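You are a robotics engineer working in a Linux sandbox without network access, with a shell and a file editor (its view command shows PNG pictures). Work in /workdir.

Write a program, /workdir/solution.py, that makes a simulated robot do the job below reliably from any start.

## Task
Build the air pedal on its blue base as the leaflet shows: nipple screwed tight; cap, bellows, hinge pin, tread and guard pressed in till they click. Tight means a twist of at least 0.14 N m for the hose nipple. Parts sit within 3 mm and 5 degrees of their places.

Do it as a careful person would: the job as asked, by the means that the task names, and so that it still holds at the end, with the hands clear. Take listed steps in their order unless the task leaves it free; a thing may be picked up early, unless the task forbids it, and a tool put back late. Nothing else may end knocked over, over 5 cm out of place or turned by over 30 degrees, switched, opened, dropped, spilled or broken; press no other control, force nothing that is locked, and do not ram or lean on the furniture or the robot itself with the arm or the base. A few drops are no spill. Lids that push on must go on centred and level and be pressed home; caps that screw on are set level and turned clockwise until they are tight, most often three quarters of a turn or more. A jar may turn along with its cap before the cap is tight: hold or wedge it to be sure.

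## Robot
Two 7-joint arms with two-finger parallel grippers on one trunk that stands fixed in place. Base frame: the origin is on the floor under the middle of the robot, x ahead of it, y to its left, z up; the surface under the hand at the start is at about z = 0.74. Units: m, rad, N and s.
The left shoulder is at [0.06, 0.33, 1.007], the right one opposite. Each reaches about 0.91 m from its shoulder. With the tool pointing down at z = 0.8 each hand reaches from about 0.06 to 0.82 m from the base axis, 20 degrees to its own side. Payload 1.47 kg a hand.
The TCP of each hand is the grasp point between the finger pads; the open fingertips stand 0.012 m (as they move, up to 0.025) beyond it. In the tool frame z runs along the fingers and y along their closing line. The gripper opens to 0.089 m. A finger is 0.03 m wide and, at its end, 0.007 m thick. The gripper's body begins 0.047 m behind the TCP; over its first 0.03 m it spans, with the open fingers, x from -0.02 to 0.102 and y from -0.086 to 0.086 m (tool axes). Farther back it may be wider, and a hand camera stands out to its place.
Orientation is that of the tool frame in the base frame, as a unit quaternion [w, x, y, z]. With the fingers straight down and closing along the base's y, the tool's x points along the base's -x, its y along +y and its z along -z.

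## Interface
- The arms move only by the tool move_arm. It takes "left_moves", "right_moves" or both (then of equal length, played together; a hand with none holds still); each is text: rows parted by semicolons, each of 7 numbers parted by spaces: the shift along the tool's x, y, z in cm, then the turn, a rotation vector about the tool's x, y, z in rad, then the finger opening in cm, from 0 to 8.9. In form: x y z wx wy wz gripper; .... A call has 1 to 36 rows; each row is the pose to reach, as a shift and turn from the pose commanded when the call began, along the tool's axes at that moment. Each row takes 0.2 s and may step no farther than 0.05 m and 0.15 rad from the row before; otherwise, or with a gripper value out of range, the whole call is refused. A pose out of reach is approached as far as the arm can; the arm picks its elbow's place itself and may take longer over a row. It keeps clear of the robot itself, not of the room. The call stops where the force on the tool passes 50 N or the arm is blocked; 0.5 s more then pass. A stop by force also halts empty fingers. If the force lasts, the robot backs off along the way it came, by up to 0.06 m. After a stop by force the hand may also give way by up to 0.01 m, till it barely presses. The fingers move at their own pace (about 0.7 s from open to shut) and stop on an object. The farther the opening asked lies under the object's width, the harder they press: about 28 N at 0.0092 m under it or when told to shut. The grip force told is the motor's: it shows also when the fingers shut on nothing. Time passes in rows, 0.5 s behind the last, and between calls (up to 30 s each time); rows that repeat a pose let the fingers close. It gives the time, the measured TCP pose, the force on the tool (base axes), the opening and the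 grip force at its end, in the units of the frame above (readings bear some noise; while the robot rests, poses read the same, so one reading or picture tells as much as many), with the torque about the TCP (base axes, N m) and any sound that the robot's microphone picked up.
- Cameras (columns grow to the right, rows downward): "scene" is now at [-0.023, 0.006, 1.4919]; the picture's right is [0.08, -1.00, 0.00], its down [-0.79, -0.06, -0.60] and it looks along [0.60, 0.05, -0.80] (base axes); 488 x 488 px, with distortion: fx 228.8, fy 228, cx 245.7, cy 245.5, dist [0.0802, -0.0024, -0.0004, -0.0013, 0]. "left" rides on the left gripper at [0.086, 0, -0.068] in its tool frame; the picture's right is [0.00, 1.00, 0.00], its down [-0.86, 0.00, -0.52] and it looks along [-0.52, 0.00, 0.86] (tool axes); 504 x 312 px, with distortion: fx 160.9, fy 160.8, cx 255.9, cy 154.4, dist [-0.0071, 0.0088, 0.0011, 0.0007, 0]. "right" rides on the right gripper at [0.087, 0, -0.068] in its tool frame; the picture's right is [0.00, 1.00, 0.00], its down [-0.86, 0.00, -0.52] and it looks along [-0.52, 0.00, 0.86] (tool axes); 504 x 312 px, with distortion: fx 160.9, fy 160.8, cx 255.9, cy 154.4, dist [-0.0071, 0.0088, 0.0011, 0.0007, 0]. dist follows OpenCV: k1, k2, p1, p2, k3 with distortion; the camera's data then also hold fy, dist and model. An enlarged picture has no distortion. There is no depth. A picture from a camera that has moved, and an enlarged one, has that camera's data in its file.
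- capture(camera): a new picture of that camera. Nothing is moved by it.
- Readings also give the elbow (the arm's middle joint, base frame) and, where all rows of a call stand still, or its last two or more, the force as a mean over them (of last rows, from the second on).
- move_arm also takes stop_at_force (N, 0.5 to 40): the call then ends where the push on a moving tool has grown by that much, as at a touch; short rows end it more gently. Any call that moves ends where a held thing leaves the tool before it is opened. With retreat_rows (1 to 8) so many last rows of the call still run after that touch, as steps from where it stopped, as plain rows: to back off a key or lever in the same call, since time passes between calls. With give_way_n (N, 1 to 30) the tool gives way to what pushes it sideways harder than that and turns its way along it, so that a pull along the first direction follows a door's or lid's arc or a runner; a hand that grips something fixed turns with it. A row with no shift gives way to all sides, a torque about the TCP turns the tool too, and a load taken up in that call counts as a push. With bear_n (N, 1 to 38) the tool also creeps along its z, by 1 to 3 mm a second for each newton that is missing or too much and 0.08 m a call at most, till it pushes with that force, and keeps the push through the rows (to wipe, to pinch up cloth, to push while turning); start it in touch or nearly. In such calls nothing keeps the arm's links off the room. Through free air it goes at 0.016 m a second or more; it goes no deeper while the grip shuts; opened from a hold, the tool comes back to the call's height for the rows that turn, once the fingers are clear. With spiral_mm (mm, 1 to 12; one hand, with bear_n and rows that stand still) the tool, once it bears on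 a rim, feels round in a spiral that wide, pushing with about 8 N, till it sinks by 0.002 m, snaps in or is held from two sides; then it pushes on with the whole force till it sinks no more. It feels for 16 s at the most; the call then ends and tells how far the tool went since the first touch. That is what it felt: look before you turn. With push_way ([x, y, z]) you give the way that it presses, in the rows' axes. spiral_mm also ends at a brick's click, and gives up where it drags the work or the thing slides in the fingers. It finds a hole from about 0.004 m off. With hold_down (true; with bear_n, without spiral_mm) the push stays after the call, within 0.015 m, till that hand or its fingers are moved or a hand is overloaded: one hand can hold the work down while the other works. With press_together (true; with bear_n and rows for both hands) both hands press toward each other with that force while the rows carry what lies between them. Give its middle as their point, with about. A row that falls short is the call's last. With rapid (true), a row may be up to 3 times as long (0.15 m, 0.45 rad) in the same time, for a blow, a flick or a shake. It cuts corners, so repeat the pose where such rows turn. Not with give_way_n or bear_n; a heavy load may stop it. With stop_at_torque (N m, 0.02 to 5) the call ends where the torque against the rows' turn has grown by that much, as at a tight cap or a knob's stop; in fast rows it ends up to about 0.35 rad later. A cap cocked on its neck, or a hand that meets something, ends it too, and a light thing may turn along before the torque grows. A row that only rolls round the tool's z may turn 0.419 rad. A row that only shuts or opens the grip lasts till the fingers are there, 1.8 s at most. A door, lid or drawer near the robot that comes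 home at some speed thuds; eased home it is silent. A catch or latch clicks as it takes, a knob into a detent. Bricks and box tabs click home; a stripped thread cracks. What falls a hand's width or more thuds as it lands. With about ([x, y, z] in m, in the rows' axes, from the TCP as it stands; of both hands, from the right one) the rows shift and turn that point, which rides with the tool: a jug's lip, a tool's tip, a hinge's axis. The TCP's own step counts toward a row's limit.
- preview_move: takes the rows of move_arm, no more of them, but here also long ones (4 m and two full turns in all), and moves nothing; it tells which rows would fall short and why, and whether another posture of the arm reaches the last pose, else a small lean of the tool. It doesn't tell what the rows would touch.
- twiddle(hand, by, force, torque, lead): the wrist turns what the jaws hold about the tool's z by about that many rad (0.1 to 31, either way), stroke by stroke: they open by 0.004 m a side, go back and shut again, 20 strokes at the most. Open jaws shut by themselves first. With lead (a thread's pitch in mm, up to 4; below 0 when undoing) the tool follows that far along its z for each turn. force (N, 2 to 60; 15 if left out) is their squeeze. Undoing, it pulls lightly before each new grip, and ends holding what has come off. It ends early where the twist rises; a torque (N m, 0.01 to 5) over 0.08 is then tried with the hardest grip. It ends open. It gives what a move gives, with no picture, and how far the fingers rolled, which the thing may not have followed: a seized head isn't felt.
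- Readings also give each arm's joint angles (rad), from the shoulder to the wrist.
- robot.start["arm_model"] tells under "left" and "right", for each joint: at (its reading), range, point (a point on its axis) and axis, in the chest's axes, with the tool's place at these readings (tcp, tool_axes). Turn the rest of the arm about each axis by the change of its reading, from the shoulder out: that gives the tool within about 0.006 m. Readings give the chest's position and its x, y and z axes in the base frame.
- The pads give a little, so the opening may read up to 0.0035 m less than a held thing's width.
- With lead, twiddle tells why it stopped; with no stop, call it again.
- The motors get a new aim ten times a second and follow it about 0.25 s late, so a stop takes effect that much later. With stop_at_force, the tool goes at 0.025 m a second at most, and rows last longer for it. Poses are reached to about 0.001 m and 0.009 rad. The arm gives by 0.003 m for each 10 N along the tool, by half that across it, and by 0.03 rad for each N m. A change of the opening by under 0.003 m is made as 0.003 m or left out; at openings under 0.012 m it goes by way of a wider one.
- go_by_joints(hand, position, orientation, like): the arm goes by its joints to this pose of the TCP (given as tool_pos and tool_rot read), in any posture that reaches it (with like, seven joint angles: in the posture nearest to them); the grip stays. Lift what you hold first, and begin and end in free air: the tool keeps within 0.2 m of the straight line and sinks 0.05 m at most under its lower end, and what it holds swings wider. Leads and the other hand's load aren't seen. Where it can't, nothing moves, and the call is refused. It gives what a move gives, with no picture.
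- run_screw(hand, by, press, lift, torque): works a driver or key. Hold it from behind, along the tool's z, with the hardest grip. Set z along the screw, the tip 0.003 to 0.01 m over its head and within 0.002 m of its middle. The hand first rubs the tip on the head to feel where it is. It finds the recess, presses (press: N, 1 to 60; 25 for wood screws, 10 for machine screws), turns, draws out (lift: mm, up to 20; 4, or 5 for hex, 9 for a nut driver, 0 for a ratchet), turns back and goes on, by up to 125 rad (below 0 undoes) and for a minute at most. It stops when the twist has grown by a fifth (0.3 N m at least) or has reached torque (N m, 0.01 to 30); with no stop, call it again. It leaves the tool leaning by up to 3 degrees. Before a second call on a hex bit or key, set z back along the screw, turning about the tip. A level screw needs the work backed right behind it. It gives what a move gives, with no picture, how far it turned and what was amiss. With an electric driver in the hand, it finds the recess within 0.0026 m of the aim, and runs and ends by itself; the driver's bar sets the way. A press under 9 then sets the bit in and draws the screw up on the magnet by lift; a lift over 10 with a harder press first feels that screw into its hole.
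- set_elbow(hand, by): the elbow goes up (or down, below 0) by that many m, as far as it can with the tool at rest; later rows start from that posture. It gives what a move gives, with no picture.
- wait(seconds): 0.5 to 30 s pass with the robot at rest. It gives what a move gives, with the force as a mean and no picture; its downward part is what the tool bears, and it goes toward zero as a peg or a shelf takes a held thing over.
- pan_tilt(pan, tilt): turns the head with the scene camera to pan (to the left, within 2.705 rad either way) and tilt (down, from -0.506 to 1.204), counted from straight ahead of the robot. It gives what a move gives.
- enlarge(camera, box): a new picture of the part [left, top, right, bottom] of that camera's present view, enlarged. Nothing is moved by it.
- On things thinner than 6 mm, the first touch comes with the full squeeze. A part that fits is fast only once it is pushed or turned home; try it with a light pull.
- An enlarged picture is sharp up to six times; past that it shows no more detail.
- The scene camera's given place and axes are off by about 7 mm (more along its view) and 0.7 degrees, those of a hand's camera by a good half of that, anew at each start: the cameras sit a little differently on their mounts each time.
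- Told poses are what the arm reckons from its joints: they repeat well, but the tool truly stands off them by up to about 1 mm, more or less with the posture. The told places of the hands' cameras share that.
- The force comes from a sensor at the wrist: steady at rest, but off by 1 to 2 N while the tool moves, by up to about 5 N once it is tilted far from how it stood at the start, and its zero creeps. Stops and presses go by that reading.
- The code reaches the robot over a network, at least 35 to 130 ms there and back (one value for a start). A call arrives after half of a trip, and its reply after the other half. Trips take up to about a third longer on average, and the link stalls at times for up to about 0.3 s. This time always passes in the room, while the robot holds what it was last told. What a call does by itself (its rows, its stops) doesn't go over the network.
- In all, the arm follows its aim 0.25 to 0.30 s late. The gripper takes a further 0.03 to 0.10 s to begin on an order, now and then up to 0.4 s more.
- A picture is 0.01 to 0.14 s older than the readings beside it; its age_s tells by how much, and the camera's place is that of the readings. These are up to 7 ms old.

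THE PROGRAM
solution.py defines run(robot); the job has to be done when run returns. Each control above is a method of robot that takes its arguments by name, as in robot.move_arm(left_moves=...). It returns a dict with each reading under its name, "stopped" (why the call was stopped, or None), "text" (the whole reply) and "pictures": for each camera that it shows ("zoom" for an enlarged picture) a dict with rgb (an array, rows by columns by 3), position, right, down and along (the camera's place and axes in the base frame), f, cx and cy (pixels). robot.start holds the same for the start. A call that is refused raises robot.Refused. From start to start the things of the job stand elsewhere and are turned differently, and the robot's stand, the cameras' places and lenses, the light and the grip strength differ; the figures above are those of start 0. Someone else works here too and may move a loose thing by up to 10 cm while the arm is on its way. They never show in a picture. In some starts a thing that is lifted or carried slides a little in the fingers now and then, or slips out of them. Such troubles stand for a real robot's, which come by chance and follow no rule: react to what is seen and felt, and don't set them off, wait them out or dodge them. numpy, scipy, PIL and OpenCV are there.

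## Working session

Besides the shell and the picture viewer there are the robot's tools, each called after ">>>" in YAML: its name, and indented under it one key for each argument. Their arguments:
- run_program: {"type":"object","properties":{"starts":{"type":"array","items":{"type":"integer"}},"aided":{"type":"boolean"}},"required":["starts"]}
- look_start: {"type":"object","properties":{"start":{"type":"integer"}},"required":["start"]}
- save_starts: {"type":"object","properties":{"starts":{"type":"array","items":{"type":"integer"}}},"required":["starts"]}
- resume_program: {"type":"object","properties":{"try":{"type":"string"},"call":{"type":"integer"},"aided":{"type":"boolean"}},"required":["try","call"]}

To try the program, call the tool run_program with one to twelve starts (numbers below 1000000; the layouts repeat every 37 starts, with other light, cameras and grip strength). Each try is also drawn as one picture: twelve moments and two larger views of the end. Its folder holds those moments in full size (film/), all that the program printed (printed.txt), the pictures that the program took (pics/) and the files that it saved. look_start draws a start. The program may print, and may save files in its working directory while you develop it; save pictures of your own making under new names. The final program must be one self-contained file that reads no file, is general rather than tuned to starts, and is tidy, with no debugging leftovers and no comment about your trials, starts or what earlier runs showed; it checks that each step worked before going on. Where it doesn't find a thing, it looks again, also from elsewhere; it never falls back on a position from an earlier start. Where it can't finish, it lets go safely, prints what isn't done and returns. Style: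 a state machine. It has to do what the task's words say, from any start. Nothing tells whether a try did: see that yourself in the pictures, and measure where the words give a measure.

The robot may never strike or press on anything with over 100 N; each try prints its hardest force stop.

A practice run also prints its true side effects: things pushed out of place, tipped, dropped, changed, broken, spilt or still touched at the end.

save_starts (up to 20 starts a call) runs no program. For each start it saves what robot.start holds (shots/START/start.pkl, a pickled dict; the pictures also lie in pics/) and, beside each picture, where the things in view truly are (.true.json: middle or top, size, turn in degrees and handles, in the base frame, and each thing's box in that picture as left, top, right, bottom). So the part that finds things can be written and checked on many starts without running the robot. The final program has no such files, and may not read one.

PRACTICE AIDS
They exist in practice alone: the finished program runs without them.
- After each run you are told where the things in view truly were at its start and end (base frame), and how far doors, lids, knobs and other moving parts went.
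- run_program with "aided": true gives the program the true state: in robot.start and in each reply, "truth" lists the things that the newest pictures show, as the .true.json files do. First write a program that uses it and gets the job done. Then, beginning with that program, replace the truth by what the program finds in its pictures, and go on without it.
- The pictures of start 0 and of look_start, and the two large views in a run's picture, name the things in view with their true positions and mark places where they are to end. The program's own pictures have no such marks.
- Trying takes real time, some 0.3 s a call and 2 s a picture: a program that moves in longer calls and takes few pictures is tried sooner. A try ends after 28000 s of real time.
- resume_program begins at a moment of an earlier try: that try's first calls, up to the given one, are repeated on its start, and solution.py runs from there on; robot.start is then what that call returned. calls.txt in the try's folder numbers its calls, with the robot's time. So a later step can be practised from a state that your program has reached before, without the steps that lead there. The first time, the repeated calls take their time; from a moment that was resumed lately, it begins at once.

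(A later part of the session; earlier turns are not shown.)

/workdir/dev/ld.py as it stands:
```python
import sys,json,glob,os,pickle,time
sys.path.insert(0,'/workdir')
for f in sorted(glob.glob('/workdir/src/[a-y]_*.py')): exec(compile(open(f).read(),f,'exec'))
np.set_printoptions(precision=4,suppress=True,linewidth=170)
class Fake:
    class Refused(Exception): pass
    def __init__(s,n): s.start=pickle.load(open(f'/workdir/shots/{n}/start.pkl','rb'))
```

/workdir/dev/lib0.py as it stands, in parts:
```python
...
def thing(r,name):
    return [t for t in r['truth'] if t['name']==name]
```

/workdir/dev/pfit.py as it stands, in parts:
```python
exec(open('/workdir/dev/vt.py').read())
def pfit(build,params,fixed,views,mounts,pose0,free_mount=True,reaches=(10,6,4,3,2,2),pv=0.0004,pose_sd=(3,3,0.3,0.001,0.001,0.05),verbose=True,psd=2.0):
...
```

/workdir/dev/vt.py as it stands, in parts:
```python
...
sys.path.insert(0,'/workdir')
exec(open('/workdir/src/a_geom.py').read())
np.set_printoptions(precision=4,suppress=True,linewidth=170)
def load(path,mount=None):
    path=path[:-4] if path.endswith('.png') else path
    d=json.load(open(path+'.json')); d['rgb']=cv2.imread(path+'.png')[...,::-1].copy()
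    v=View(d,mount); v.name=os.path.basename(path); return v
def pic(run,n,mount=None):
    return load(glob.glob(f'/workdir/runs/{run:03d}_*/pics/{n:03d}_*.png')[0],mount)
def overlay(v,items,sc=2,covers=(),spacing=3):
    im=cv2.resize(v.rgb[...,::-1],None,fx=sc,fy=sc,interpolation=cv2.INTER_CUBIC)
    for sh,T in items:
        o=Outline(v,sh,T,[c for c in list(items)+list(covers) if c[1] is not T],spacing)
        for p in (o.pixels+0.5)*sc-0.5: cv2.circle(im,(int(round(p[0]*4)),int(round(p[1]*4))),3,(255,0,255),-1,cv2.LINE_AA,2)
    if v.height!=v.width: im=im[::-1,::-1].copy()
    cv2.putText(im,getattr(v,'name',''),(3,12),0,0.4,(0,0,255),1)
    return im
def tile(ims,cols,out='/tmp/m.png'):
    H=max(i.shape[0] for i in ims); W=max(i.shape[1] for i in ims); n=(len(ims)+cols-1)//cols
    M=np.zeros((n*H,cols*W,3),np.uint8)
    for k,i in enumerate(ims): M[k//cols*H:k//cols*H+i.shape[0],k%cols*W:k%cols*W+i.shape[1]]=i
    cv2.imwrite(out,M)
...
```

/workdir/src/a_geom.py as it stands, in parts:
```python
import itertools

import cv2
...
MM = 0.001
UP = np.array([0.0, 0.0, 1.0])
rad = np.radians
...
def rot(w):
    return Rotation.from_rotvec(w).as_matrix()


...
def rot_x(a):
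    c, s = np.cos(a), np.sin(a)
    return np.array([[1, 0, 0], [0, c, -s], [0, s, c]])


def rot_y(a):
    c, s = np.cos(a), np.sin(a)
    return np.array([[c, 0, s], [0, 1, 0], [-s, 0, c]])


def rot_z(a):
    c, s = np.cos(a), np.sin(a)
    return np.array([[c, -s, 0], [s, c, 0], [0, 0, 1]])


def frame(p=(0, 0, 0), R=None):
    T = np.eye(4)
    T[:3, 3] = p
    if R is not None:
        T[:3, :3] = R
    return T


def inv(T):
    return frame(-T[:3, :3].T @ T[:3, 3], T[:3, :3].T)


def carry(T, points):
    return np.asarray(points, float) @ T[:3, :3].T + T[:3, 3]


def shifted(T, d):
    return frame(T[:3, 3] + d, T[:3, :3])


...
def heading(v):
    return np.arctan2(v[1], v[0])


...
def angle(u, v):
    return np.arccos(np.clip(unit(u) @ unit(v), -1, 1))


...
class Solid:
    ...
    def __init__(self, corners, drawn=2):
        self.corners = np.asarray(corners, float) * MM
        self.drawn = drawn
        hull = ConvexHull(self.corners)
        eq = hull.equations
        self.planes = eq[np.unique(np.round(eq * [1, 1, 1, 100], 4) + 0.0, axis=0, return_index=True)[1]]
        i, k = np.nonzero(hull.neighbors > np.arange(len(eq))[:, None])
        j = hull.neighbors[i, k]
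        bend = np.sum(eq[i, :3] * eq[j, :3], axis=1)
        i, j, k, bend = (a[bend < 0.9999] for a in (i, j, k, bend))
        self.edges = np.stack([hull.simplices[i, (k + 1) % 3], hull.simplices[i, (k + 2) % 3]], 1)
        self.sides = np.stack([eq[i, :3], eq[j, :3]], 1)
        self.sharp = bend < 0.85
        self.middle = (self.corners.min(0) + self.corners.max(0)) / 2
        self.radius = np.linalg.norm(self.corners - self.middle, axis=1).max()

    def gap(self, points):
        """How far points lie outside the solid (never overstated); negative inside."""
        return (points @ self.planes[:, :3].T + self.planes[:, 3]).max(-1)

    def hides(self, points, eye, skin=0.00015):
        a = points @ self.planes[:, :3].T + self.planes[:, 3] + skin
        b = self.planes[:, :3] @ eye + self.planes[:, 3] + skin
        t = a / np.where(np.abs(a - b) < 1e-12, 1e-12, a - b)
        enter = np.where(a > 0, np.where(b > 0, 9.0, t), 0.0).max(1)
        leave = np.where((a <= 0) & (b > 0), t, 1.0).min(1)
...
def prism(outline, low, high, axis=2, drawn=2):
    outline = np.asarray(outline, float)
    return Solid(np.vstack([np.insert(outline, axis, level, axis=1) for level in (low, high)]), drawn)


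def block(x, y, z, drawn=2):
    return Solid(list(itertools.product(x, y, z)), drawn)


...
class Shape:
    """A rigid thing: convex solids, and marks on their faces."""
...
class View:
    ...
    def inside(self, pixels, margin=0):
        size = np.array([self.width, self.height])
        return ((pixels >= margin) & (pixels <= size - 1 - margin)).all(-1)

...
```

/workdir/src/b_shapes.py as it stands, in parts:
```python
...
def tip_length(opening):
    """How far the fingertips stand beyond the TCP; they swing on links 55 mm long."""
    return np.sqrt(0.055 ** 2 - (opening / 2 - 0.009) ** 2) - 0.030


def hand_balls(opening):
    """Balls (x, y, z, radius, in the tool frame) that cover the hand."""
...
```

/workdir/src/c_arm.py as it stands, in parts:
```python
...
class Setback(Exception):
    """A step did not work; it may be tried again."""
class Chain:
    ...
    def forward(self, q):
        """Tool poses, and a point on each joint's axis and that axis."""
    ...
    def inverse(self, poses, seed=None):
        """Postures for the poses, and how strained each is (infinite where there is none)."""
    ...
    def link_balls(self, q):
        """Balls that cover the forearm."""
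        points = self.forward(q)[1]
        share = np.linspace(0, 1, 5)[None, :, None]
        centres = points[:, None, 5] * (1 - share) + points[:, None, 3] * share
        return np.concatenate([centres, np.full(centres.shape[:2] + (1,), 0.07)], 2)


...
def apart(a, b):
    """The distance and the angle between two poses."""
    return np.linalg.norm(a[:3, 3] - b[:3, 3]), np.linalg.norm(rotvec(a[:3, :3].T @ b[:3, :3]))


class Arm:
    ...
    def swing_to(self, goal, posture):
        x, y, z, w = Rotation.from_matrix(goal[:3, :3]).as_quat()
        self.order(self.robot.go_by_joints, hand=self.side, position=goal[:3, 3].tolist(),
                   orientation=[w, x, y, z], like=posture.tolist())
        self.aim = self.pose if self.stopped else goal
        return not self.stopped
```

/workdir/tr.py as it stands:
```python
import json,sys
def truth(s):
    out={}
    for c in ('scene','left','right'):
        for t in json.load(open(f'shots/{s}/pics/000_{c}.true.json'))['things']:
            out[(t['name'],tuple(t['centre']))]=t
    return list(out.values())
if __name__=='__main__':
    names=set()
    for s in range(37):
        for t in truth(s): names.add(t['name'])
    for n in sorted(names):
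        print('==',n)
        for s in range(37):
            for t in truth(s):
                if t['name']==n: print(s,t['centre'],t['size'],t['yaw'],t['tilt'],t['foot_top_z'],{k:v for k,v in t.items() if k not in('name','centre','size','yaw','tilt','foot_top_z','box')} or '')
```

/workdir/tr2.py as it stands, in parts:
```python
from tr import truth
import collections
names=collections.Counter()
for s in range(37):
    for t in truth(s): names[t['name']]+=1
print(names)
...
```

```bash
cd /workdir; cat > src/d_plan.py <<'E'


# ----------------------------------------------------------------------------
# The bench, and how to move over it
# ----------------------------------------------------------------------------

TABLE = 0.74
DOWNWARD = np.diag([-1.0, 1.0, -1.0])
ROUND = ('nipple', 'cap', 'bellows', 'spring', 'pin')


def on_side(height):
    """A thing lying with its x up and its z along the bench's x."""
    return frame((0, 0, height * MM), rot_z(np.pi) @ rot_y(-np.pi / 2))


def on_head(height):
    return frame((0, 0, height * MM), rot_x(np.pi))


# The ways in which each thing can rest on a level top.
RESTS = {
    'base': [frame()], 'board': [frame()], 'rest': [frame()], 'tread': [frame()],
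    'nipple': [on_side(12.2)], 'cap': [on_side(7.4), frame(), on_head(19)],
    'bellows': [frame(), on_side(22)], 'spring': [frame(), on_side(8.3)],
    'treadle': [frame((0, 0, 13 * MM))], 'pin': [on_side(8)], 'guard': [on_side(25), frame()],
}

# Where the fingers may pinch each part: point, closing axis, width (mm), the leans of the hand about
# that axis (degrees from the part's z) and how deep the point may lie between the pads (mm).
PINCHES = {
    'nipple': [((0, 0, 6), 1, 24.4, (0, 12, 24, 32, 62, 66, 70, 90, 112, 130), (11, 7))],
    'cap': [((0, 0, 10.5), 1, 14.8, (0, 15, 25, 32, 62, 66, 70, 90, 112, 130, 160, 180), (9, 5))],
    'bellows': [((0, 0, 15), 1, 44, (0, 12, 24, 32, 62, 66, 90), (9, 6))],
    'spring': [((0, 0, 20), 1, 16.6, (0, 12, 24, 32, 62, 66, 70, 90, 112), (9, 5.5))],
    'pin': [((0, 0, 16), 1, 16, (70, 80, 90), (5.5,))],
    'treadle': [((x, 0, 6), 1, 56.8, (-40, -24, -12, 0, 12, 24, 40), (7,)) for x in (55, 42, 70)],
    'tread': [((x, 0, 7.5), 1, 48, (-40, -24, -12, 0, 12, 24, 40), (3.5,)) for x in (0, -15, 15)],
    'guard': [((14, s * 48, 52), 1, 3, (62, 70, 80, 90, 112, 130), (11,)) for s in SIDES]
             + [((14, 0, 93.5), 2, 3, (-40, -24, 0, 24, 40), (11,)), ((0, 0, 88), 0, 50, (-24, -12, 0, 12, 24), (10,))],
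}


def twins(kind):
    """The poses of a part, in its own frame, in which it looks and works the same."""
    count = 24 if kind in ROUND else 2 if kind in ('tread', 'guard') else 1
    turns = [frame(R=rot_z(2 * np.pi * k / count)) for k in range(count)]
    if kind == 'spring':
        turns += [on_head(29.5) @ T for T in turns]
    return np.array(turns)


def holds(kind):
    """All ways to hold a part: poses of the tool in its frame, the widths and how poor each is."""
    poses, widths, faults = [], [], []
    for rank, (point, axis, width, leans, depths) in enumerate(PINCHES[kind]):
        closing = np.eye(3)[axis]
        toward = -np.eye(3)[0 if axis == 2 else 2]
        for lean, depth, side in itertools.product(rad(leans), depths, SIDES):
            z = rot(lean * closing) @ toward
            R = np.stack([np.cross(side * closing, z), side * closing, z], 1)
            slope = lean - np.round(lean / (np.pi / 2)) * np.pi / 2
            low = np.sign(slope) * side
            for across, extra in {(0, 0), (0, 15.5 * abs(np.tan(slope))), (6 * low, 0), (9 * low, 1)}:
                on_pad = np.array([across * MM, 0, tip_length(width * MM) - (depth - extra) * MM])
                if depth - extra > 0:
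                    poses.append(frame(np.array(point) * MM - R @ on_pad, R))
                    widths.append(width * MM)
                    faults.append(0.03 * rank + 0.2 * abs(slope) + 0.02 * abs(across)
                                  + 0.04 * (depths[0] - depth + extra))
    return np.array(poses), np.array(widths), np.array(faults)


class Thing:
    def __init__(self, kind, pose):
        self.kind, self.shape, self.pose = kind, SHAPES[kind], pose
        self.fitted = False

    @property
    def middle(self):
        return carry(self.pose, self.shape.middle)


def place_balls(poses, balls):
    centres = np.einsum('nij,mj->nmi', poses[:, :3, :3], balls[:, :3]) + poses[:, None, :3, 3]
    return np.concatenate([centres, np.broadcast_to(balls[:, 3:], centres.shape[:2] + (1,))], 2)


def backed(poses, distance):
    """Tool poses drawn back along their fingers."""
    return poses @ frame((0, 0, -distance))


class Bench:
    """What stands where, and how much room that leaves for a hand."""

    def __init__(self):
        self.things = []
        self.surroundings = []

    def fence(self, base):
        """Keeps the hands off the leaflet behind the base and off the other jobs at its sides."""
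        leaflet = prism([(198, 0), (400, 0), (400, 270), (315, 270)], -215, 255, axis=1)
        motor = block((40, 400), (-800, -415), (0, 190))
        side_job = block((20, 120), (430, 900), (0, 220))
        side_parts = block((-300, 120), (440, 900), (0, 35))
        self.surroundings = [(Shape([solid]), frame(base.pose[:3, 3])) for solid in (leaflet, motor, side_job, side_parts)]

    def gaps(self, balls, without=()):
        """For each set of balls, its clearance from the table and from every obstacle."""
        obstacles = self.surroundings + [(t.shape, t.pose) for t in self.things if t not in without]
        flat = balls.reshape(-1, 4)
        gaps = [(balls[..., 2] - balls[..., 3]).min(1) - TABLE]
        for shape, pose in obstacles:
            corners = carry(pose, shape.corners)
            reach = flat[:, 3] + 0.03
            near = np.nonzero(flat[:, 2] - reach < corners[:, 2].max())[0]
            for k in (0, 1):
                near = near[(flat[near, k] + reach[near] > corners[:, k].min())
                            & (flat[near, k] - reach[near] < corners[:, k].max())]
            gap = np.full(len(flat), 0.03)
            if len(near):
                gap[near] = shape.gap(carry(inv(pose), flat[near, :3])) - flat[near, 3]
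            gaps.append(gap.reshape(balls.shape[:2]).min(1))
        return np.stack(gaps, 1)

    def crowding(self, poses, opening, without=()):
        """How tight it is for a hand at each pose: 0 if free, infinite if it would touch."""
        gaps = self.gaps(place_balls(poses, hand_balls(opening)), without)
        cost = np.sum(np.maximum(0, 1 - gaps / np.r_[0.004, [0.010] * (gaps.shape[1] - 1)]) ** 2, 1)
        return np.where(gaps.min(1) > 0.0012, cost, np.inf)

    def effort(self, arm, poses):
        """The strain of an arm at each pose, infinite if it cannot be there."""
        postures, strain = arm.chain.inverse(poses)
        free = self.gaps(arm.chain.link_balls(postures)).min(1) > 0.005
        off_trunk = backed(poses, 0.25)[:, 0, 3] > 0.22
        return np.where(free & off_trunk, strain, np.inf)

    def access(self, arm, thing, poses, widths, play, rise):
        """The cost of taking or leaving a thing with the tool at each pose.

        play: how much wider than the thing the fingers open; rise: the way by which it comes or goes."""
        cost = np.where(poses[:, 2, 2] < -0.3, 0.0, np.inf)
        lifted = poses.copy()
        lifted[:, :3, 3] += rise
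        for width in np.unique(widths):
            wide = min(width + play, WIDEST)
            for where, opening, without in ((poses, width, [thing]), (poses, wide, ()),
                                            (backed(poses, 0.025), wide, ()), (lifted, width, [thing])):
                todo = np.nonzero((widths == width) & np.isfinite(cost))[0]
                if len(todo):
                    cost[todo] += 0.5 * self.crowding(where[todo], opening, without)
        for where in (poses, lifted, backed(poses, 0.06)):
            todo = np.nonzero(np.isfinite(cost))[0]
            if len(todo):
                cost[todo] += 0.4 * self.effort(arm, where[todo])
        return cost

    def route(self, arm, start, end, splits=2):
        """Postures through which an arm gets from start to end with room to spare."""
        path = np.linspace(start, end, 25)
        poses = arm.chain.forward(path)[0]
        balls = hand_balls(arm.opening)
        if arm.load is not None:
            corners = carry(inv(arm.hold), arm.load.shape.corners[::3])
            balls = np.vstack([balls, np.insert(corners, 3, 0.002, axis=1)])
        balls = np.concatenate([place_balls(poses, balls), arm.chain.link_balls(path)], 1)
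        gaps = self.gaps(balls, [arm.load]).min(1)
        places = poses[:, :3, 3]
        tight = gaps.min() < min(0.02, 0.8 * gaps[0], 0.8 * gaps[-1])
        sags = places[:, 2].min() < min(places[0, 2], places[-1, 2]) - 0.035
        strays = np.linalg.norm(places - np.linspace(places[0], places[-1], 25), axis=1).max() > 0.17
        if not (tight or sags or strays):
            return [end]
        k = int(np.clip(gaps.argmin(), 3, 21)) if tight else 12
        middle = np.linspace(places[0], places[-1], 25)[k]
        for rise in (0.03, 0.07, 0.12, 0.18) if splits else ():
            place = (places[k] + middle) / 2
            place[2] = max(places[k, 2], middle[2]) + rise
            via, strain = arm.chain.inverse(frame(place, poses[k, :3, :3])[None], path[k])
            if np.isfinite(strain[0]):
                legs = [self.route(arm, a, b, splits - 1) for a, b in ((start, via[0]), (via[0], end))]
                if all(legs):
                    return legs[0] + legs[1]
        return []

    def travel(self, arm, goal):
        """Takes a hand through free air to a pose."""
        postures, strain = arm.chain.inverse(goal[None])
        stages = self.route(arm, arm.joints, postures[0]) if np.isfinite(strain[0]) else []
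        if not stages:
            raise Setback('the %s arm has no free way' % arm.side)
        for k, posture in enumerate(stages, 1):
            if not arm.swing_to(goal if k == len(stages) else arm.chain.forward(posture[None])[0][0], posture):
                raise Setback('the %s arm was stopped: %s' % (arm.side, arm.stopped))

    def park(self, arm):
        side = 1 if arm.side == 'left' else -1
        goal = frame((0.33, side * 0.47, 0.98), rot_z(side * np.pi / 2) @ DOWNWARD)
        if apart(arm.pose, goal)[0] > 0.02:
            self.travel(arm, goal)
E
cat > dev/truthpose.py <<'E'


KIND={'pedal base':'base','hose nipple':'nipple','dust cap':'cap','air bellows':'bellows','return spring':'spring','pedal treadle':'treadle','hinge pin':'pin','ribbed tread':'tread','toe guard':'guard','pedal parts board':'board','tread rest':'rest'}
def true_things(items):
    out=[]; seen=set()
    byaw=[t['yaw'] for t in items if t['name']=='pedal parts board']
    for t in items:
        k=KIND.get(t['name'])
        if not k or (k,tuple(t['centre'])) in seen: continue
        seen.add((k,tuple(t['centre'])))
        y=rad(t['yaw']); lying=t['tilt']>45; mid=SHAPES[k].middle.copy()
        L=on_side(0)[:3,:3]
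        if k=='base': R=rot_z(y+np.pi/2); mid=np.array([0,0,0.023])
        elif k=='nipple': R=rot_z(y)@L if lying else np.eye(3)
        elif k=='cap': R=rot_z(y+np.pi)@L if lying else np.eye(3)
        elif k=='spring': R=rot_z(y)@L if lying else np.eye(3)
        elif k=='bellows': R=np.eye(3)
        elif k=='treadle': R=rot_z(y+np.pi/2); mid=np.array([0.051,0,0])
        elif k=='pin': R=rot_z(rad(byaw[0]) if byaw else y)@L
        elif k=='guard': R=rot_z(y-np.pi/2)@rot_y(np.pi/2)@rot_z(np.pi) if lying else rot_z(y+np.pi/2)
        elif k=='tread': R=rot_z(y+(np.pi/2 if t['size'][0]<t['size'][1] else 0)); mid=np.array([0,0,0.0065])
        elif k=='rest': R=rot_z(y+(np.pi/2 if t['size'][0]<t['size'][1] else 0))
        else: R=rot_z(y)
        p=np.array(t['centre'])-R@mid
        if k in('base','board','rest'): p[2]=TABLE
        th=Thing(k,frame(p,R)); th.raw=t; out.append(th)
    return out
E
cat >> dev/ld.py <<'E'
exec(open('/workdir/dev/truthpose.py').read())
from tr import truth
_s=open('/workdir/dev/vt.py').read(); exec(_s[_s.index('def load'):])
E
python3 - <<'E'
exec(open('/workdir/dev/ld.py').read())
for t in truth(0): print(t['name'],t['size'],t['yaw'],t['tilt'],t['foot_top_z'])
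th=true_things(truth(0))
b=Bench(); b.things=th; b.fence([t for t in th if t.kind=='base'][0])
ims=[overlay(pic(3,n),[(t.shape,t.pose) for t in th]+b.surroundings,sc=1.6) for n in (4,1)]
ims.append(overlay(load('start0/pics/000_scene.png'),b.surroundings,sc=1.6))
tile(ims,2)
for k in PINCHES: print(k,len(holds(k)[0]))
E
```

```text
return spring [0.017, 0.017, 0.03] -79.0 0 [0.74, 0.77]
return spring [0.017, 0.017, 0.03] -70.0 0 [0.74, 0.77]
pedal treadle [0.058, 0.128, 0.026] 91.0 0 [0.74, 0.766]
hose nipple [0.024, 0.024, 0.035] -156.0 90 [0.74, 0.764]
dust cap [0.015, 0.015, 0.019] -69.0 90 [0.74, 0.755]
air bellows [0.044, 0.044, 0.029] -24.0 0 [0.74, 0.769]
hinge pin [0.016, 0.016, 0.094] -40.0 90 [0.749, 0.765]
ribbed tread [0.048, 0.088, 0.013] 147.0 0 [0.74, 0.753]
toe guard [0.099, 0.05, 0.095] -36.0 90 [0.74, 0.79]
tread rest [0.068, 0.1, 0.016] -90.0 0 [0.74, 0.756]
pedal base [0.12, 0.198, 0.047] -90.0 0 [0.74, 0.787]
pedal parts board [0.15, 0.11, 0.021] -51.0 0 [0.74, 0.761]
shaft cap [0.017, 0.017, 0.015] -90.0 0 [0.749, 0.764]
nipple 136
cap 148
bellows 86
spring 114
pin 18
treadle 144
tread 132
guard 152
```

View /tmp/m.png

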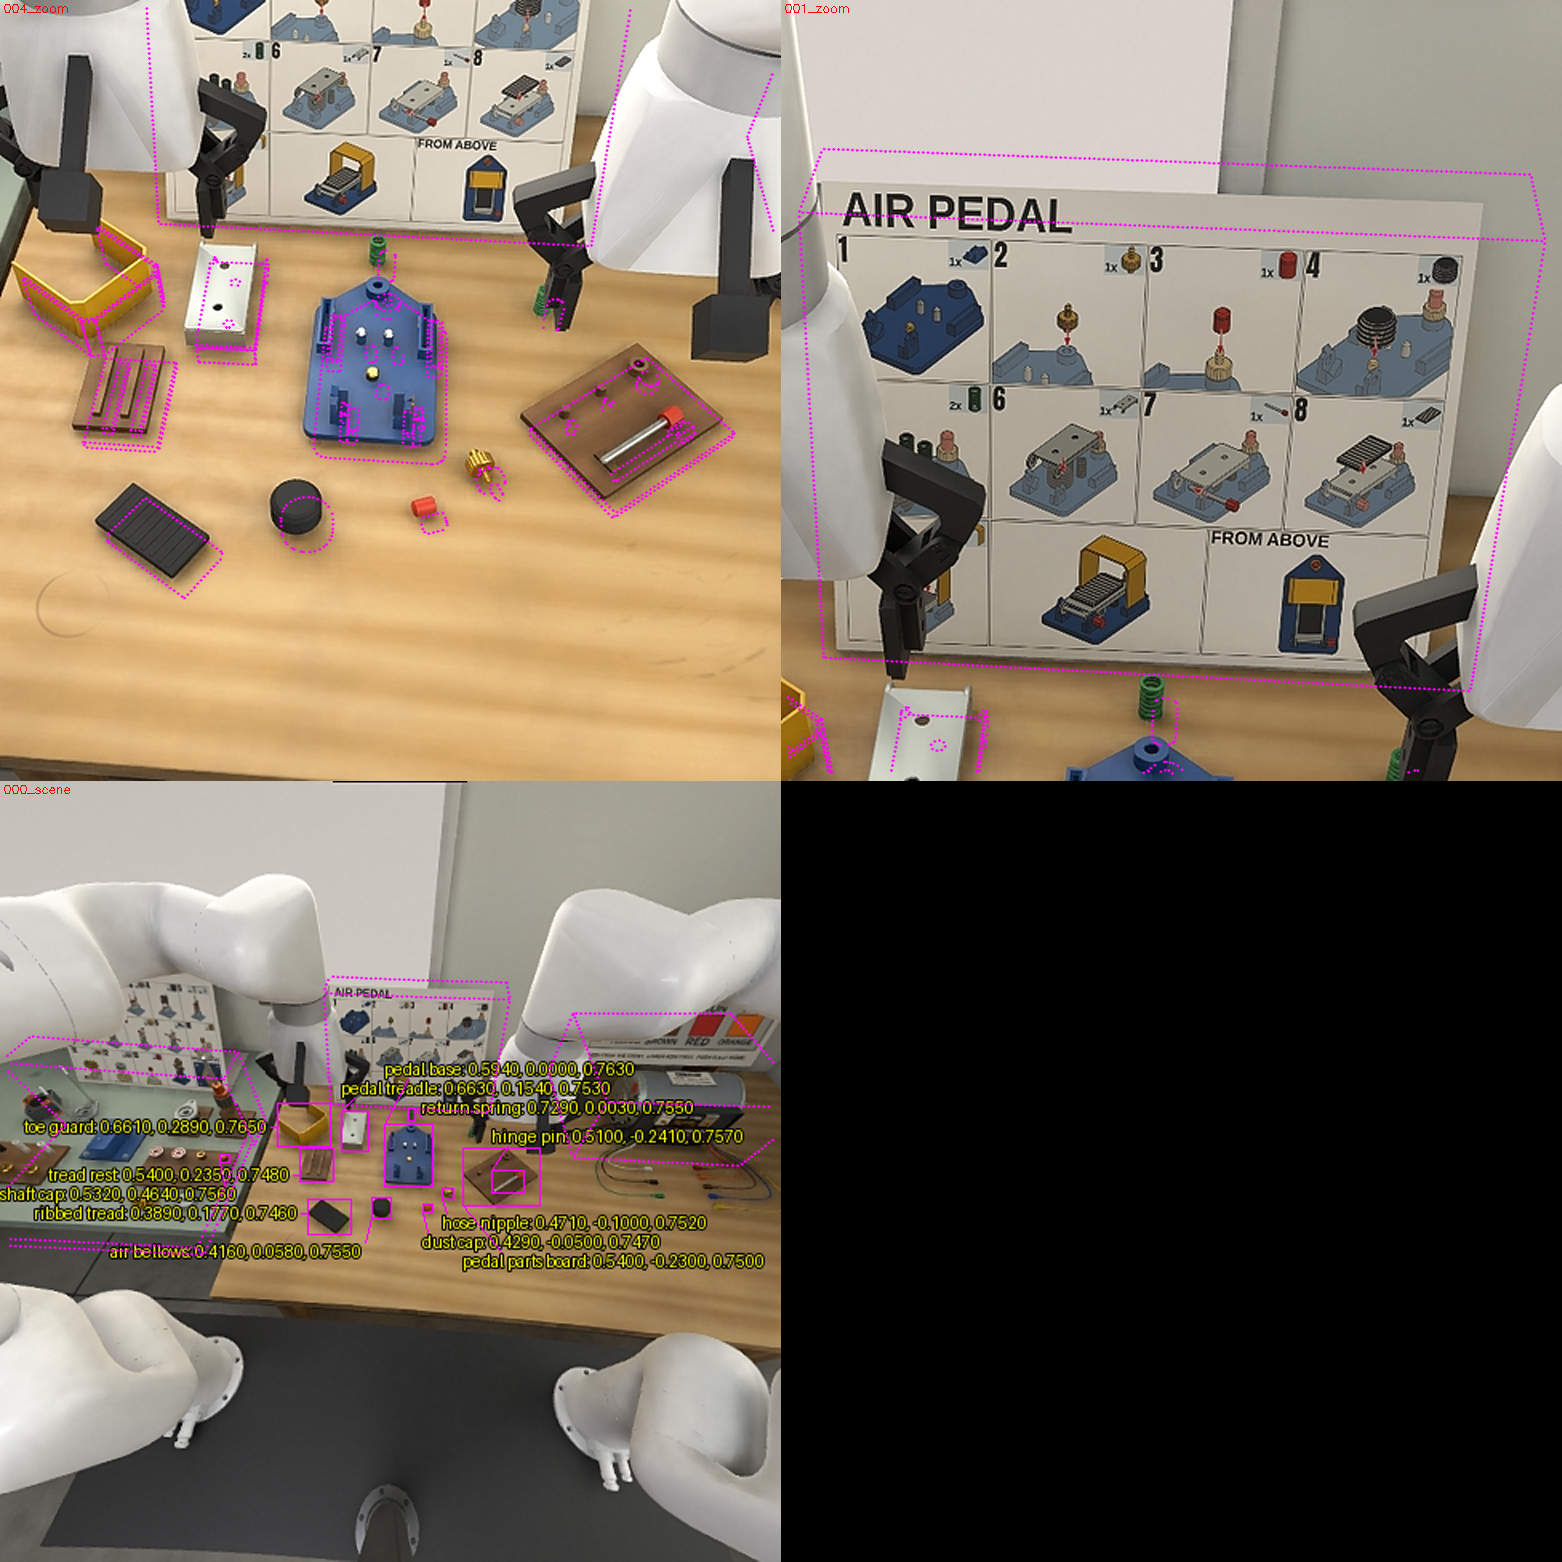

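```bash
cd /workdir; python3 - <<'E'
s=open('src/d_plan.py').read()
a=s.index('def holds(kind):'); b=s.index('class Thing:')
s=s[:a]+'''@functools.lru_cache(None)
def holds(kind):
    """All ways to hold a part: poses of the tool in its frame, the widths and how poor each is."""
    found = []
    for rank, (point, axis, width, leans, depths) in enumerate(PINCHES[kind]):
        closing, toward = np.eye(3)[axis], -np.eye(3)[0 if axis == 2 else 2]
        balls = hand_balls(width * MM + PLAY)
        for lean, depth, side in itertools.product(rad(leans), depths, SIDES):
            z = rot(lean * closing) @ toward
            R = np.stack([np.cross(side * closing, z), side * closing, z], 1)
            slope = lean - np.round(lean / (np.pi / 2)) * np.pi / 2
            low = np.sign(slope) * side
            for across in sorted({0, 6 * low, 10 * low}):
                on_pad = np.array([across * MM, 0, tip_length(width * MM) - depth * MM])
                pose = frame(np.array(point) * MM - R @ on_pad, R)
                if (SHAPES[kind].gap(carry(pose, balls[:, :3])) > balls[:, 3] + 0.002).all():
                    fault = 0.03 * rank + 0.2 * abs(slope) + 0.015 * abs(across) + 0.04 * (depths[0] - depth)
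                    found.append((pose, width * MM, fault))
    return [np.array(column) for column in zip(*found)]


'''+s[b:]
s=s.replace("ROUND = (","PLAY = 0.018\nROUND = (")
a=s.index('    def access('); b=s.index('    def route(')
s=s[:a]+'''    def access(self, arm, thing, poses, widths, rise):
        """The cost of taking or leaving a thing with the tool at each pose; it comes or goes by rise."""
        cost = np.where(poses[:, 2, 2] < -0.3, 0.0, np.inf)
        if thing.kind in ROUND:
            cost[np.abs(poses[:, 2, 1]) > 0.1] = np.inf
        lifted = poses.copy()
        lifted[:, :3, 3] += rise
        for width in np.unique(widths):
            wide = min(width + PLAY, WIDEST)
            for where, opening in ((poses, width), (poses, wide), (backed(poses, 0.03), wide), (lifted, width)):
                todo = np.nonzero((widths == width) & np.isfinite(cost))[0]
                if len(todo):
                    cost[todo] += 0.4 * self.crowding(where[todo], opening, [thing])
        for where in (poses, lifted, backed(poses, 0.06)):
            todo = np.nonzero(np.isfinite(cost))[0]
            if len(todo):
                cost[todo] += 0.4 * self.effort(arm, where[todo])
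        return cost

    def costs(self, arm, thing, places, which, rise=0.05 * UP):
        """For a thing at each of the places and each chosen hold: the least cost, and that tool pose."""
        poses, widths, _ = holds(thing.kind)
        tools = places[:, None, None] @ twins(thing.kind)[None, None] @ poses[which][None, :, None]
        widths = np.broadcast_to(widths[which][None, :, None], tools.shape[:3])
        cost = self.access(arm, thing, tools.reshape(-1, 4, 4), widths.ravel(), rise).reshape(tools.shape[:3])
        best = cost.argmin(2)
        return cost.min(2), np.take_along_axis(tools, best[..., None, None, None], 2)[:, :, 0]

    def options(self, arms, thing, place, rise=0.05 * UP):
        """For each arm: the cost of every hold of a thing at a place, and the tool poses."""
        faults = holds(thing.kind)[2]
        found = {}
        for arm in arms:
            cost, tools = self.costs(arm, thing, place[None], np.arange(len(faults)), rise)
            found[arm] = cost[0] + faults / 2, tools[0]
        return found

    def free_places(self, thing):
        """Poses in which a thing could be put down in the open, handy for the arms."""
        spots = np.array([(x, y, TABLE) for x in np.arange(0.42, 0.66, 0.03) for y in np.arange(-0.42, 0.43, 0.03)])
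        obstacles = self.obstacles([thing])
        room = np.min([shape.gap(carry(inv(pose), spots + 0.005 * UP)) for shape, pose in obstacles], axis=0)
        room -= thing.shape.radius
        chosen = []
        for side in SIDES:
            merit = np.minimum(room, 0.07) - 0.12 * np.linalg.norm(spots[:, :2] - (0.5, side * 0.22), axis=1)
            best = np.where((room > 0.01) & (spots[:, 1] * side > 0), merit, -np.inf)
            chosen += [spots[best.argmax()]] * bool(np.isfinite(best.max()))
        places = []
        for spot, rest in itertools.product(chosen, RESTS[thing.kind]):
            centred = shifted(rest, -carry(rest, thing.shape.middle) * [1, 1, 0])
            count = 1 if thing.kind in ROUND and abs(rest[2, 2]) > 0.5 else 12
            places += [frame(spot, rot_z(2 * np.pi * k / count)) @ centred for k in range(count)]
        return np.array(places)

    def plan(self, arms, thing, seat, rise, placing):
        """How to take a thing so that one of the placing arms can bring it to its seat.

        If no good hold serves both ends, the plan leads to a place where it can be taken anew."""
        take, leave = self.options(arms, thing, thing.pose), self.options(placing, thing, seat, rise)
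        widths = holds(thing.kind)[1]
        plans = []
        for arm in placing:
            total = take[arm][0] + leave[arm][0]
            k = total.argmin()
            plans.append(Plan(total[k], arm, widths[k], take[arm][1][k], None))
        places = self.free_places(thing) if min(plans, key=lambda p: p.cost).cost > 1.6 else []
        if len(places):
            onward = np.full(len(places), np.inf)
            for arm in placing:
                which = np.argsort(leave[arm][0])[:40:2]
                onward = np.minimum(onward, (self.costs(arm, thing, places, which)[0] + leave[arm][0][which]).min(1))
            good = np.argsort(onward)[:8]
            for arm in arms:
                which = np.argsort(take[arm][0])[:20]
                total = self.costs(arm, thing, places[good], which)[0] + take[arm][0][which]
                total = 0.5 * total + onward[good, None] + 0.8
                i, j = np.unravel_index(total.argmin(), total.shape)
                plans.append(Plan(total[i, j], arm, widths[which[j]], take[arm][1][which[j]], places[good[i]]))
        best = min(plans, key=lambda p: p.cost)
        if not np.isfinite(best.cost):
            raise Setback('no hand can take the ' + thing.kind)
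        return best

'''+s[b:]
s=s.replace('''    def gaps(self, balls, without=()):
        """For each set of balls, its clearance from the table and from every obstacle."""
        obstacles = self.surroundings + [(t.shape, t.pose) for t in self.things if t not in without]
''','''    def obstacles(self, without=()):
        return self.surroundings + [(t.shape, t.pose) for t in self.things if t not in without]

    def gaps(self, balls, without=()):
        """For each set of balls, its clearance from the table and from every obstacle."""
''').replace("for shape, pose in obstacles:\n            corners","for shape, pose in self.obstacles(without):\n            corners")
s=s.replace("class Bench:","Plan = collections.namedtuple('Plan', 'cost arm width tool stopover')\n\n\nclass Bench:")
s=s.replace("def twins(kind):","""# Where each part sits in the base's frame.
SEATS = {
    'nipple': [frame((BOSS[0] * MM, 0, 21 * MM))],
    'cap': [frame((BOSS[0] * MM, 0, 33 * MM))],
    'bellows': [frame((STUD[0] * MM, 0, 9 * MM))],
    'spring': [frame((POST[0] * MM, s * POST[1] * MM, 9 * MM)) for s in SIDES],
    'treadle': [frame((HINGE[0] * MM, 0, HINGE[1] * MM))],
    'pin': [frame((HINGE[0] * MM, -38 * MM, HINGE[1] * MM), rot_z(-np.pi / 2) @ on_side(0)[:3, :3])],
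    'tread': [frame((-17 * MM, 0, 38.7 * MM))],
    'guard': [frame((SLOT[0] * MM, 0, 9 * MM))],
}


def twins(kind):""")
open('src/d_plan.py','w').write(s)
s=open('src/a_geom.py').read()
s=s.replace("import itertools\n","import collections\nimport functools\nimport itertools\n")
open('src/a_geom.py','w').write(s)
E
cat > dev/planall.py <<'E'
exec(open('/workdir/dev/ld.py').read())
BASES={11:(0.644,0.05),18:(0.694,0.05),25:(0.644,0.0),30:(0.644,-0.05)}
def world(s):
    th=true_things(truth(s))
    if not any(t.kind=='base' for t in th): th.append(Thing('base',frame((*BASES[s],TABLE))))
    b=Bench(); b.things=th; base=[t for t in th if t.kind=='base'][0]; b.fence(base)
    return b,base
def desc(T):
    return 'tilt %3d yaw %4d cam%s'%(np.degrees(angle(T[:3,2],-UP)),np.degrees(heading(-T[:3,0])),'^' if T[2,0]>0.01 else 'v')
if __name__=='__main__':
  for s in map(int,sys.argv[1:]):
    r=Fake(s); arms=[Arm(r,'left'),Arm(r,'right')]; b,base=world(s); out=[]; t0=time.time()
    for kind in SEATS:
        for t,seat in zip([t for t in b.things if t.kind==kind],SEATS[kind]):
            seat=base.pose@seat; rise=0.05*UP if kind!='pin' else np.array([0,-0.08,0])
            try:
                p=b.plan(arms,t,seat,rise,arms if kind!='pin' else arms[1:])
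                o='%s %s%.1f'%(kind[:7],p.arm.side[0],p.cost)
                if p.stopover is not None:
                    t.pose=p.stopover; p=b.plan(arms,t,seat,rise,arms if kind!='pin' else arms[1:]); o+='>%s%.1f%s'%(p.arm.side[0],p.cost,'!' if p.stopover is not None else '')
            except Setback as e: o=kind+' NONE'
            out.append(o); t.pose=seat
    print(s,'%.0fs'%(time.time()-t0),' | '.join(out),flush=True)
E
python3 dev/planall.py 0 1 2 3
```

```text
0 280s nipple NONE | cap NONE | bellows l0.1 | spring l0.8 | spring r1.1 | treadle l0.1 | pin NONE | tread NONE | guard l0.5
1 104s nipple NONE | cap NONE | bellows l0.1 | spring NONE | spring r1.1 | treadle l0.1 | pin NONE | tread NONE | guard NONE
2 110s nipple NONE | cap NONE | bellows r0.1 | spring NONE | spring NONE | treadle l0.1 | pin r0.6 | tread NONE | guard NONE
3 82s nipple NONE | cap NONE | bellows l0.1 | spring l0.9 | spring r1.2 | treadle l0.1 | pin NONE | tread NONE | guard NONE
```

```bash
cd /workdir; cat > /tmp/t.py <<'E'
import sys; sys.argv=['x']
exec(open('/workdir/dev/planall.py').read().split("if __name__")[0])
r=Fake(0); arms=[Arm(r,'left'),Arm(r,'right')]; b,base=world(0)
t=[t for t in b.things if t.kind=='nipple'][0]
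import cProfile,pstats
pr=cProfile.Profile(); pr.enable()
take=b.options(arms[1:],t,t.pose)[arms[1]]
leave=b.options(arms[1:],t,shifted(base.pose@SEATS['nipple'][0],0.007*UP))[arms[1]]
pr.disable(); pstats.Stats(pr).sort_stats('tottime').print_stats(6)
H=holds('nipple')[0]
for k in np.argsort(take[0])[:30]:
    print(k,'%.2f %.2f'%(take[0][k],leave[0][k]),desc(take[1][k]),'|',desc(leave[1][k]),(carry(inv(H[k]),[0,0,0.006])*1000).round(1))
E
python3 /tmp/t.py
```

```text
         91229 function calls in 5.525 seconds

   Ordered by: internal time
   List reduced from 173 to 6 due to restriction <6>

   ncalls  tottime  percall  cumtime  percall filename:lineno(function)
      554    3.304    0.006    4.020    0.007 /workdir/src/a_geom.py:109(gap)
     2967    0.793    0.000    0.793    0.000 {method 'reduce' of 'numpy.ufunc' objects}
       14    0.425    0.030    4.574    0.327 /workdir/src/d_plan.py:129(gaps)
      164    0.233    0.001    0.233    0.001 {built-in method numpy._core._multiarray_umath.c_einsum}
      168    0.161    0.001    0.234    0.001 /workdir/src/c_arm.py:24(forward)


79 0.09 inf tilt   0 yaw -156 camv | tilt  89 yaw -180 camv [ 0.   0.  17.9]
37 0.76 0.54 tilt  58 yaw -156 cam^ | tilt  32 yaw  104 camv [-10.    0.   17.9]
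31 0.82 inf tilt  58 yaw -156 cam^ | tilt  32 yaw -180 camv [-10.    0.   13.9]
2 inf 0.27 tilt  90 yaw   24 camv | tilt   0 yaw -105 camv [ 0.   0.  17.9]
4 inf inf tilt  78 yaw   24 camv | tilt  12 yaw    0 cam^ [-0.   0.  13.9]
5 inf inf tilt  78 yaw   24 camv | tilt  12 yaw    0 cam^ [ 6.   0.  13.9]
6 inf 0.38 tilt  78 yaw   24 camv | tilt  12 yaw  -90 cam^ [10.   0.  13.9]
0 inf 0.37 tilt  90 yaw   24 camv | tilt   0 yaw -105 camv [ 0.   0.  13.9]
8 inf inf tilt  78 yaw -156 cam^ | tilt  12 yaw -180 camv [-6.   0.  13.9]
9 inf inf tilt  78 yaw -156 cam^ | tilt  12 yaw -180 camv [ 0.   0.  13.9]
10 inf 0.22 tilt  78 yaw   24 camv | tilt  12 yaw  -90 cam^ [-0.   0.  17.9]
11 inf 0.27 tilt  78 yaw   24 camv | tilt  12 yaw  -75 cam^ [ 6.   0.  17.9]
12 inf 0.32 tilt  78 yaw   24 camv | tilt  12 yaw  -75 cam^ [10.   0.  17.9]
13 inf 0.32 tilt  78 yaw -156 cam^ | tilt  12 yaw  104 camv [-10.    0.   17.9]
14 inf 0.27 tilt  78 yaw -156 cam^ | tilt  12 yaw  104 camv [-6.   0.  17.9]
1 inf 0.37 tilt  90 yaw -156 cam^ | tilt   0 yaw -105 camv [ 0.   0.  13.9]
15 inf 0.22 tilt  78 yaw -156 cam^ | tilt  12 yaw   89 camv [ 0.   0.  17.9]
16 inf inf tilt  66 yaw   24 camv | tilt  24 yaw    0 cam^ [-0.   0.  13.9]
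18 inf 0.49 tilt  66 yaw   24 camv | tilt  24 yaw -135 cam^ [10.   0.  13.9]
17 inf inf tilt  66 yaw   24 camv | tilt  24 yaw    0 cam^ [ 6.   0.  13.9]
20 inf inf tilt  66 yaw -156 cam^ | tilt  24 yaw -180 camv [-6.   0.  13.9]
21 inf inf tilt  66 yaw -156 cam^ | tilt  24 yaw -180 camv [ 0.   0.  13.9]
22 inf 0.29 tilt  66 yaw   24 camv | tilt  24 yaw -135 cam^ [-0.   0.  17.9]
19 inf 0.49 tilt  66 yaw -156 cam^ | tilt  24 yaw   89 camv [-10.    0.   13.9]
23 inf 0.35 tilt  66 yaw   24 camv | tilt  24 yaw -135 cam^ [ 6.   0.  17.9]
24 inf 0.43 tilt  66 yaw   24 camv | tilt  24 yaw -135 cam^ [10.   0.  17.9]
26 inf 0.35 tilt  66 yaw -156 cam^ | tilt  24 yaw   89 camv [-6.   0.  17.9]
25 inf 0.43 tilt  66 yaw -156 cam^ | tilt  24 yaw   59 camv [-10.    0.   17.9]
27 inf 0.29 tilt  66 yaw -156 cam^ | tilt  24 yaw   59 camv [ 0.   0.  17.9]
28 inf inf tilt  58 yaw   24 camv | tilt  32 yaw    0 cam^ [-0.   0.  13.9]
```

```bash
cd /workdir; python3 - <<'E'
s=open('src/a_geom.py').read()
s=s.replace('''        self.middle = (self.corners.min(0) + self.corners.max(0)) / 2
        self.radius = np.linalg.norm(self.corners - self.middle, axis=1).max()

    def gap(self, points):
        """How far points lie outside the solid (never overstated); negative inside."""
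        return (points @ self.planes[:, :3].T + self.planes[:, 3]).max(-1)
''','''        self.middle = (self.corners.min(0) + self.corners.max(0)) / 2
        self.half = self.corners.max(0) - self.middle
        self.radius = np.linalg.norm(self.corners - self.middle, axis=1).max()

    def gap(self, points, within):
        """How far points (3 x n) lie outside: never overstated, and closely reckoned if under within."""
        gap = np.linalg.norm(np.maximum(np.abs(points - self.middle[:, None]) - self.half[:, None], 0), axis=0)
        near = np.nonzero(gap < within)[0]
        faces = (np.ascontiguousarray(self.planes[:, :3]) @ points[:, near] + self.planes[:, 3:]).max(0)
        gap[near] = np.where(faces > 0, np.maximum(gap[near], faces), faces)
        return gap
''')
s=s.replace('''    def gap(self, points):
        return np.min([s.gap(points) for s in self.solids], axis=0)''','''    def gap(self, points, within=np.inf):
        points = np.ascontiguousarray(np.transpose(points))
        return np.min([s.gap(points, within) for s in self.solids], axis=0)''')
open('src/a_geom.py','w').write(s)
s=open('src/d_plan.py').read()
a=s.index('# Where the fingers may pinch'); b=s.index('# Where each part sits')
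s=s[:a]+'''# A way to pinch a part, in its frame. The hand comes along toward, or slopes from that about the closing
# axis (degrees); its lowest corner sinks so far past the point (mm).
Pinch = collections.namedtuple('Pinch', 'point closing toward width slopes sink')
X, Y, Z = np.eye(3)
LEANS = (0, 14, -14, 28, -28, 42, -42)
PINCHES = {
    'nipple': [Pinch((0, 0, z), Y, -X, 24.4, (0, 25, 45, -25, -34, -46, -52), 10) for z in (9, 12)]
              + [Pinch((0, 0, 7), Y, -Z, 24.4, (0, 12, 24), 5.5)],
    'cap': [Pinch((0, 0, z), Y, -X, 14.8, (0, 25, 45, -25, -33, -46, -52), 5.5) for z in (11, 14)]
           + [Pinch((0, 0, 13), Y, -Z, 14.8, (0, 14, 28), 8), Pinch((0, 0, 7), Y, Z, 14.8, (0, -33, -46), 8)],
    'bellows': [Pinch((0, 0, 15), Y, -Z, 44, (0, 14, 28, 42), 9), Pinch((0, 0, 17), Y, -X, 44, (0, -34, -50), 10)],
    'spring': [Pinch((0, 0, 22), Y, -Z, 16.6, (0, 14, 28, 42), 9),
               Pinch((0, 0, 23), Y, -X, 16.6, (0, -25, -33, -46, -52), 6)],
    'pin': [Pinch((0, 0, z), Y, -X, 16, (0, -12), 5.8) for z in (19, 22)],
    'treadle': [Pinch((x, 0, 7), Y, -Z, 56.8, LEANS, 9) for x in (55, 42, 70)],
    'tread': [Pinch((x, 0, 8), Y, -Z, 48, LEANS, 5) for x in (0, 15)],
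    'guard': [Pinch((14, s * 48, 55), Y, -X, 3, (0, 25, 45, -20, -32, -46), 12) for s in SIDES]
             + [Pinch((14, 0, 93.5), Z, -X, 3, LEANS, 12), Pinch((0, 0, 88), X, -Z, 50, LEANS[:5], 10)],
}

'''+s[b:]
a=s.index("    found = []\n    for rank"); b=s.index("    return [np.array(column)")
s=s[:a]+'''    found = []
    for rank, pinch in enumerate(PINCHES[kind]):
        balls = hand_balls(pinch.width * MM + PLAY)
        for slope, side in itertools.product(rad(pinch.slopes), SIDES):
            y, z = side * pinch.closing, rot(slope * pinch.closing) @ pinch.toward
            R = np.stack([np.cross(y, z), y, z], 1)
            lean = abs(slope)
            across = (14.5 - pinch.sink * np.sin(lean)) * min(1, lean / rad(25))
            depth = (pinch.sink - (14.5 - across) * np.sin(lean)) / np.cos(lean)
            on_pad = np.array([across * np.sign(R[:, 0] @ pinch.toward), 0, tip_length(pinch.width * MM) / MM - depth])
            pose = frame((pinch.point - R @ on_pad) * MM, R)
            if (SHAPES[kind].gap(carry(pose, balls[:, :3])) > balls[:, 3] + 0.002).all():
                found.append((pose, pinch.width * MM, 0.04 * rank + 0.5 * lean))
'''+s[b:]
s=s.replace('''            reach = flat[:, 3] + 0.03
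            near = np.nonzero(flat[:, 2] - reach < corners[:, 2].max())[0]
            for k in (0, 1):
                near = near[(flat[near, k] + reach[near] > corners[:, k].min())
                            & (flat[near, k] - reach[near] < corners[:, k].max())]
            gap = np.full(len(flat), 0.03)
            if len(near):
                gap[near] = shape.gap(carry(inv(pose), flat[near, :3])) - flat[near, 3]
''','''            near = np.nonzero(((lows < corners.max(0)[:, None]) & (highs > corners.min(0)[:, None])).all(0))[0]
            gap = np.full(len(flat), enough)
            if len(near):
                radii = flat[near, 3]
                gap[near] = shape.gap(carry(inv(pose), flat[near, :3]), radii + enough) - radii
''').replace("def gaps(self, balls, without=()):","def gaps(self, balls, without=(), enough=0.01):").replace("        flat = balls.reshape(-1, 4)\n","        flat = balls.reshape(-1, 4)\n        lows, highs = (np.ascontiguousarray(flat.T[:3] + s * (flat[:, 3] + enough)) for s in (-1, 1))\n").replace("self.gaps(balls, [arm.load])","self.gaps(balls, [arm.load], 0.03)")
s=s.replace("count = 24 if","count = 16 if")
s=s.replace("""    centres = np.einsum('nij,mj->nmi', poses[:, :3, :3], balls[:, :3]) + poses[:, None, :3, 3]""","""    centres = balls[:, :3] @ poses[:, :3, :3].transpose(0, 2, 1) + poses[:, None, :3, 3]""")
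open('src/d_plan.py','w').write(s)
E
sed -i 's/0.007\*UP/0.006*UP/; s/arms\[1:\]/arms[:1]/g; s/arms\[1\]/arms[0]/g; s/\[:30\]/[:16]/' /tmp/t.py; python3 /tmp/t.py; OPENBLAS_NUM_THREADS=1 python3 /tmp/t.py | head -3
```

```text
         89741 function calls in 0.418 seconds

   Ordered by: internal time
   List reduced from 172 to 6 due to restriction <6>

   ncalls  tottime  percall  cumtime  percall filename:lineno(function)
      168    0.063    0.000    0.111    0.001 /workdir/src/c_arm.py:24(forward)
     2292    0.048    0.000    0.048    0.000 {method 'reduce' of 'numpy.ufunc' objects}
      239    0.030    0.000    0.048    0.000 /workdir/src/a_geom.py:110(gap)
        6    0.025    0.004    0.252    0.042 /workdir/src/c_arm.py:37(inverse)
      162    0.021    0.000    0.084    0.001 /workdir/src/a_geom.py:23(rotvec)


1 0.11 inf tilt   0 yaw -156 camv | tilt  90 yaw -180 camv [ 3.   0.  14.9]
0 0.11 inf tilt   0 yaw   24 camv | tilt  90 yaw -180 cam^ [-3.   0.  14.9]
15 0.13 inf tilt   0 yaw -156 camv | tilt  90 yaw -180 camv [ 6.   0.  14.9]
14 0.13 inf tilt   0 yaw   24 camv | tilt  90 yaw -180 cam^ [-6.   0.  14.9]
2 0.25 inf tilt  25 yaw   24 cam^ | tilt 114 yaw -180 cam^ [-13.    0.   14.6]
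3 0.25 inf tilt  25 yaw -156 camv | tilt 114 yaw    0 camv [13.   0.  14.6]
6 0.26 inf tilt  25 yaw   24 camv | tilt  65 yaw    0 cam^ [ 7.6  0.  17.1]
7 0.26 inf tilt  25 yaw -156 cam^ | tilt  65 yaw -180 camv [-7.6  0.  17.1]
16 0.27 inf tilt  25 yaw   24 cam^ | tilt 114 yaw -180 cam^ [-15.7   0.   13.3]
17 0.27 inf tilt  25 yaw -156 camv | tilt 114 yaw    0 camv [15.7  0.  13.3]
20 0.28 inf tilt  25 yaw   24 camv | tilt  65 yaw    0 cam^ [ 4.8  0.  18.4]
21 0.28 inf tilt  25 yaw -156 cam^ | tilt  65 yaw -180 camv [-4.8  0.  18.4]
8 0.33 inf tilt  34 yaw   24 camv | tilt  56 yaw    0 cam^ [ 6.4  0.  18.3]
9 0.33 inf tilt  34 yaw -156 cam^ | tilt  56 yaw -180 camv [-6.4  0.  18.3]
22 0.35 inf tilt  34 yaw   24 camv | tilt  56 yaw    0 cam^ [ 3.9  0.  20. ]
23 0.35 inf tilt  34 yaw -156 cam^ | tilt  56 yaw -180 camv [-3.9  0.  20. ]
         89741 function calls in 0.411 seconds

   Ordered by: internal time
```

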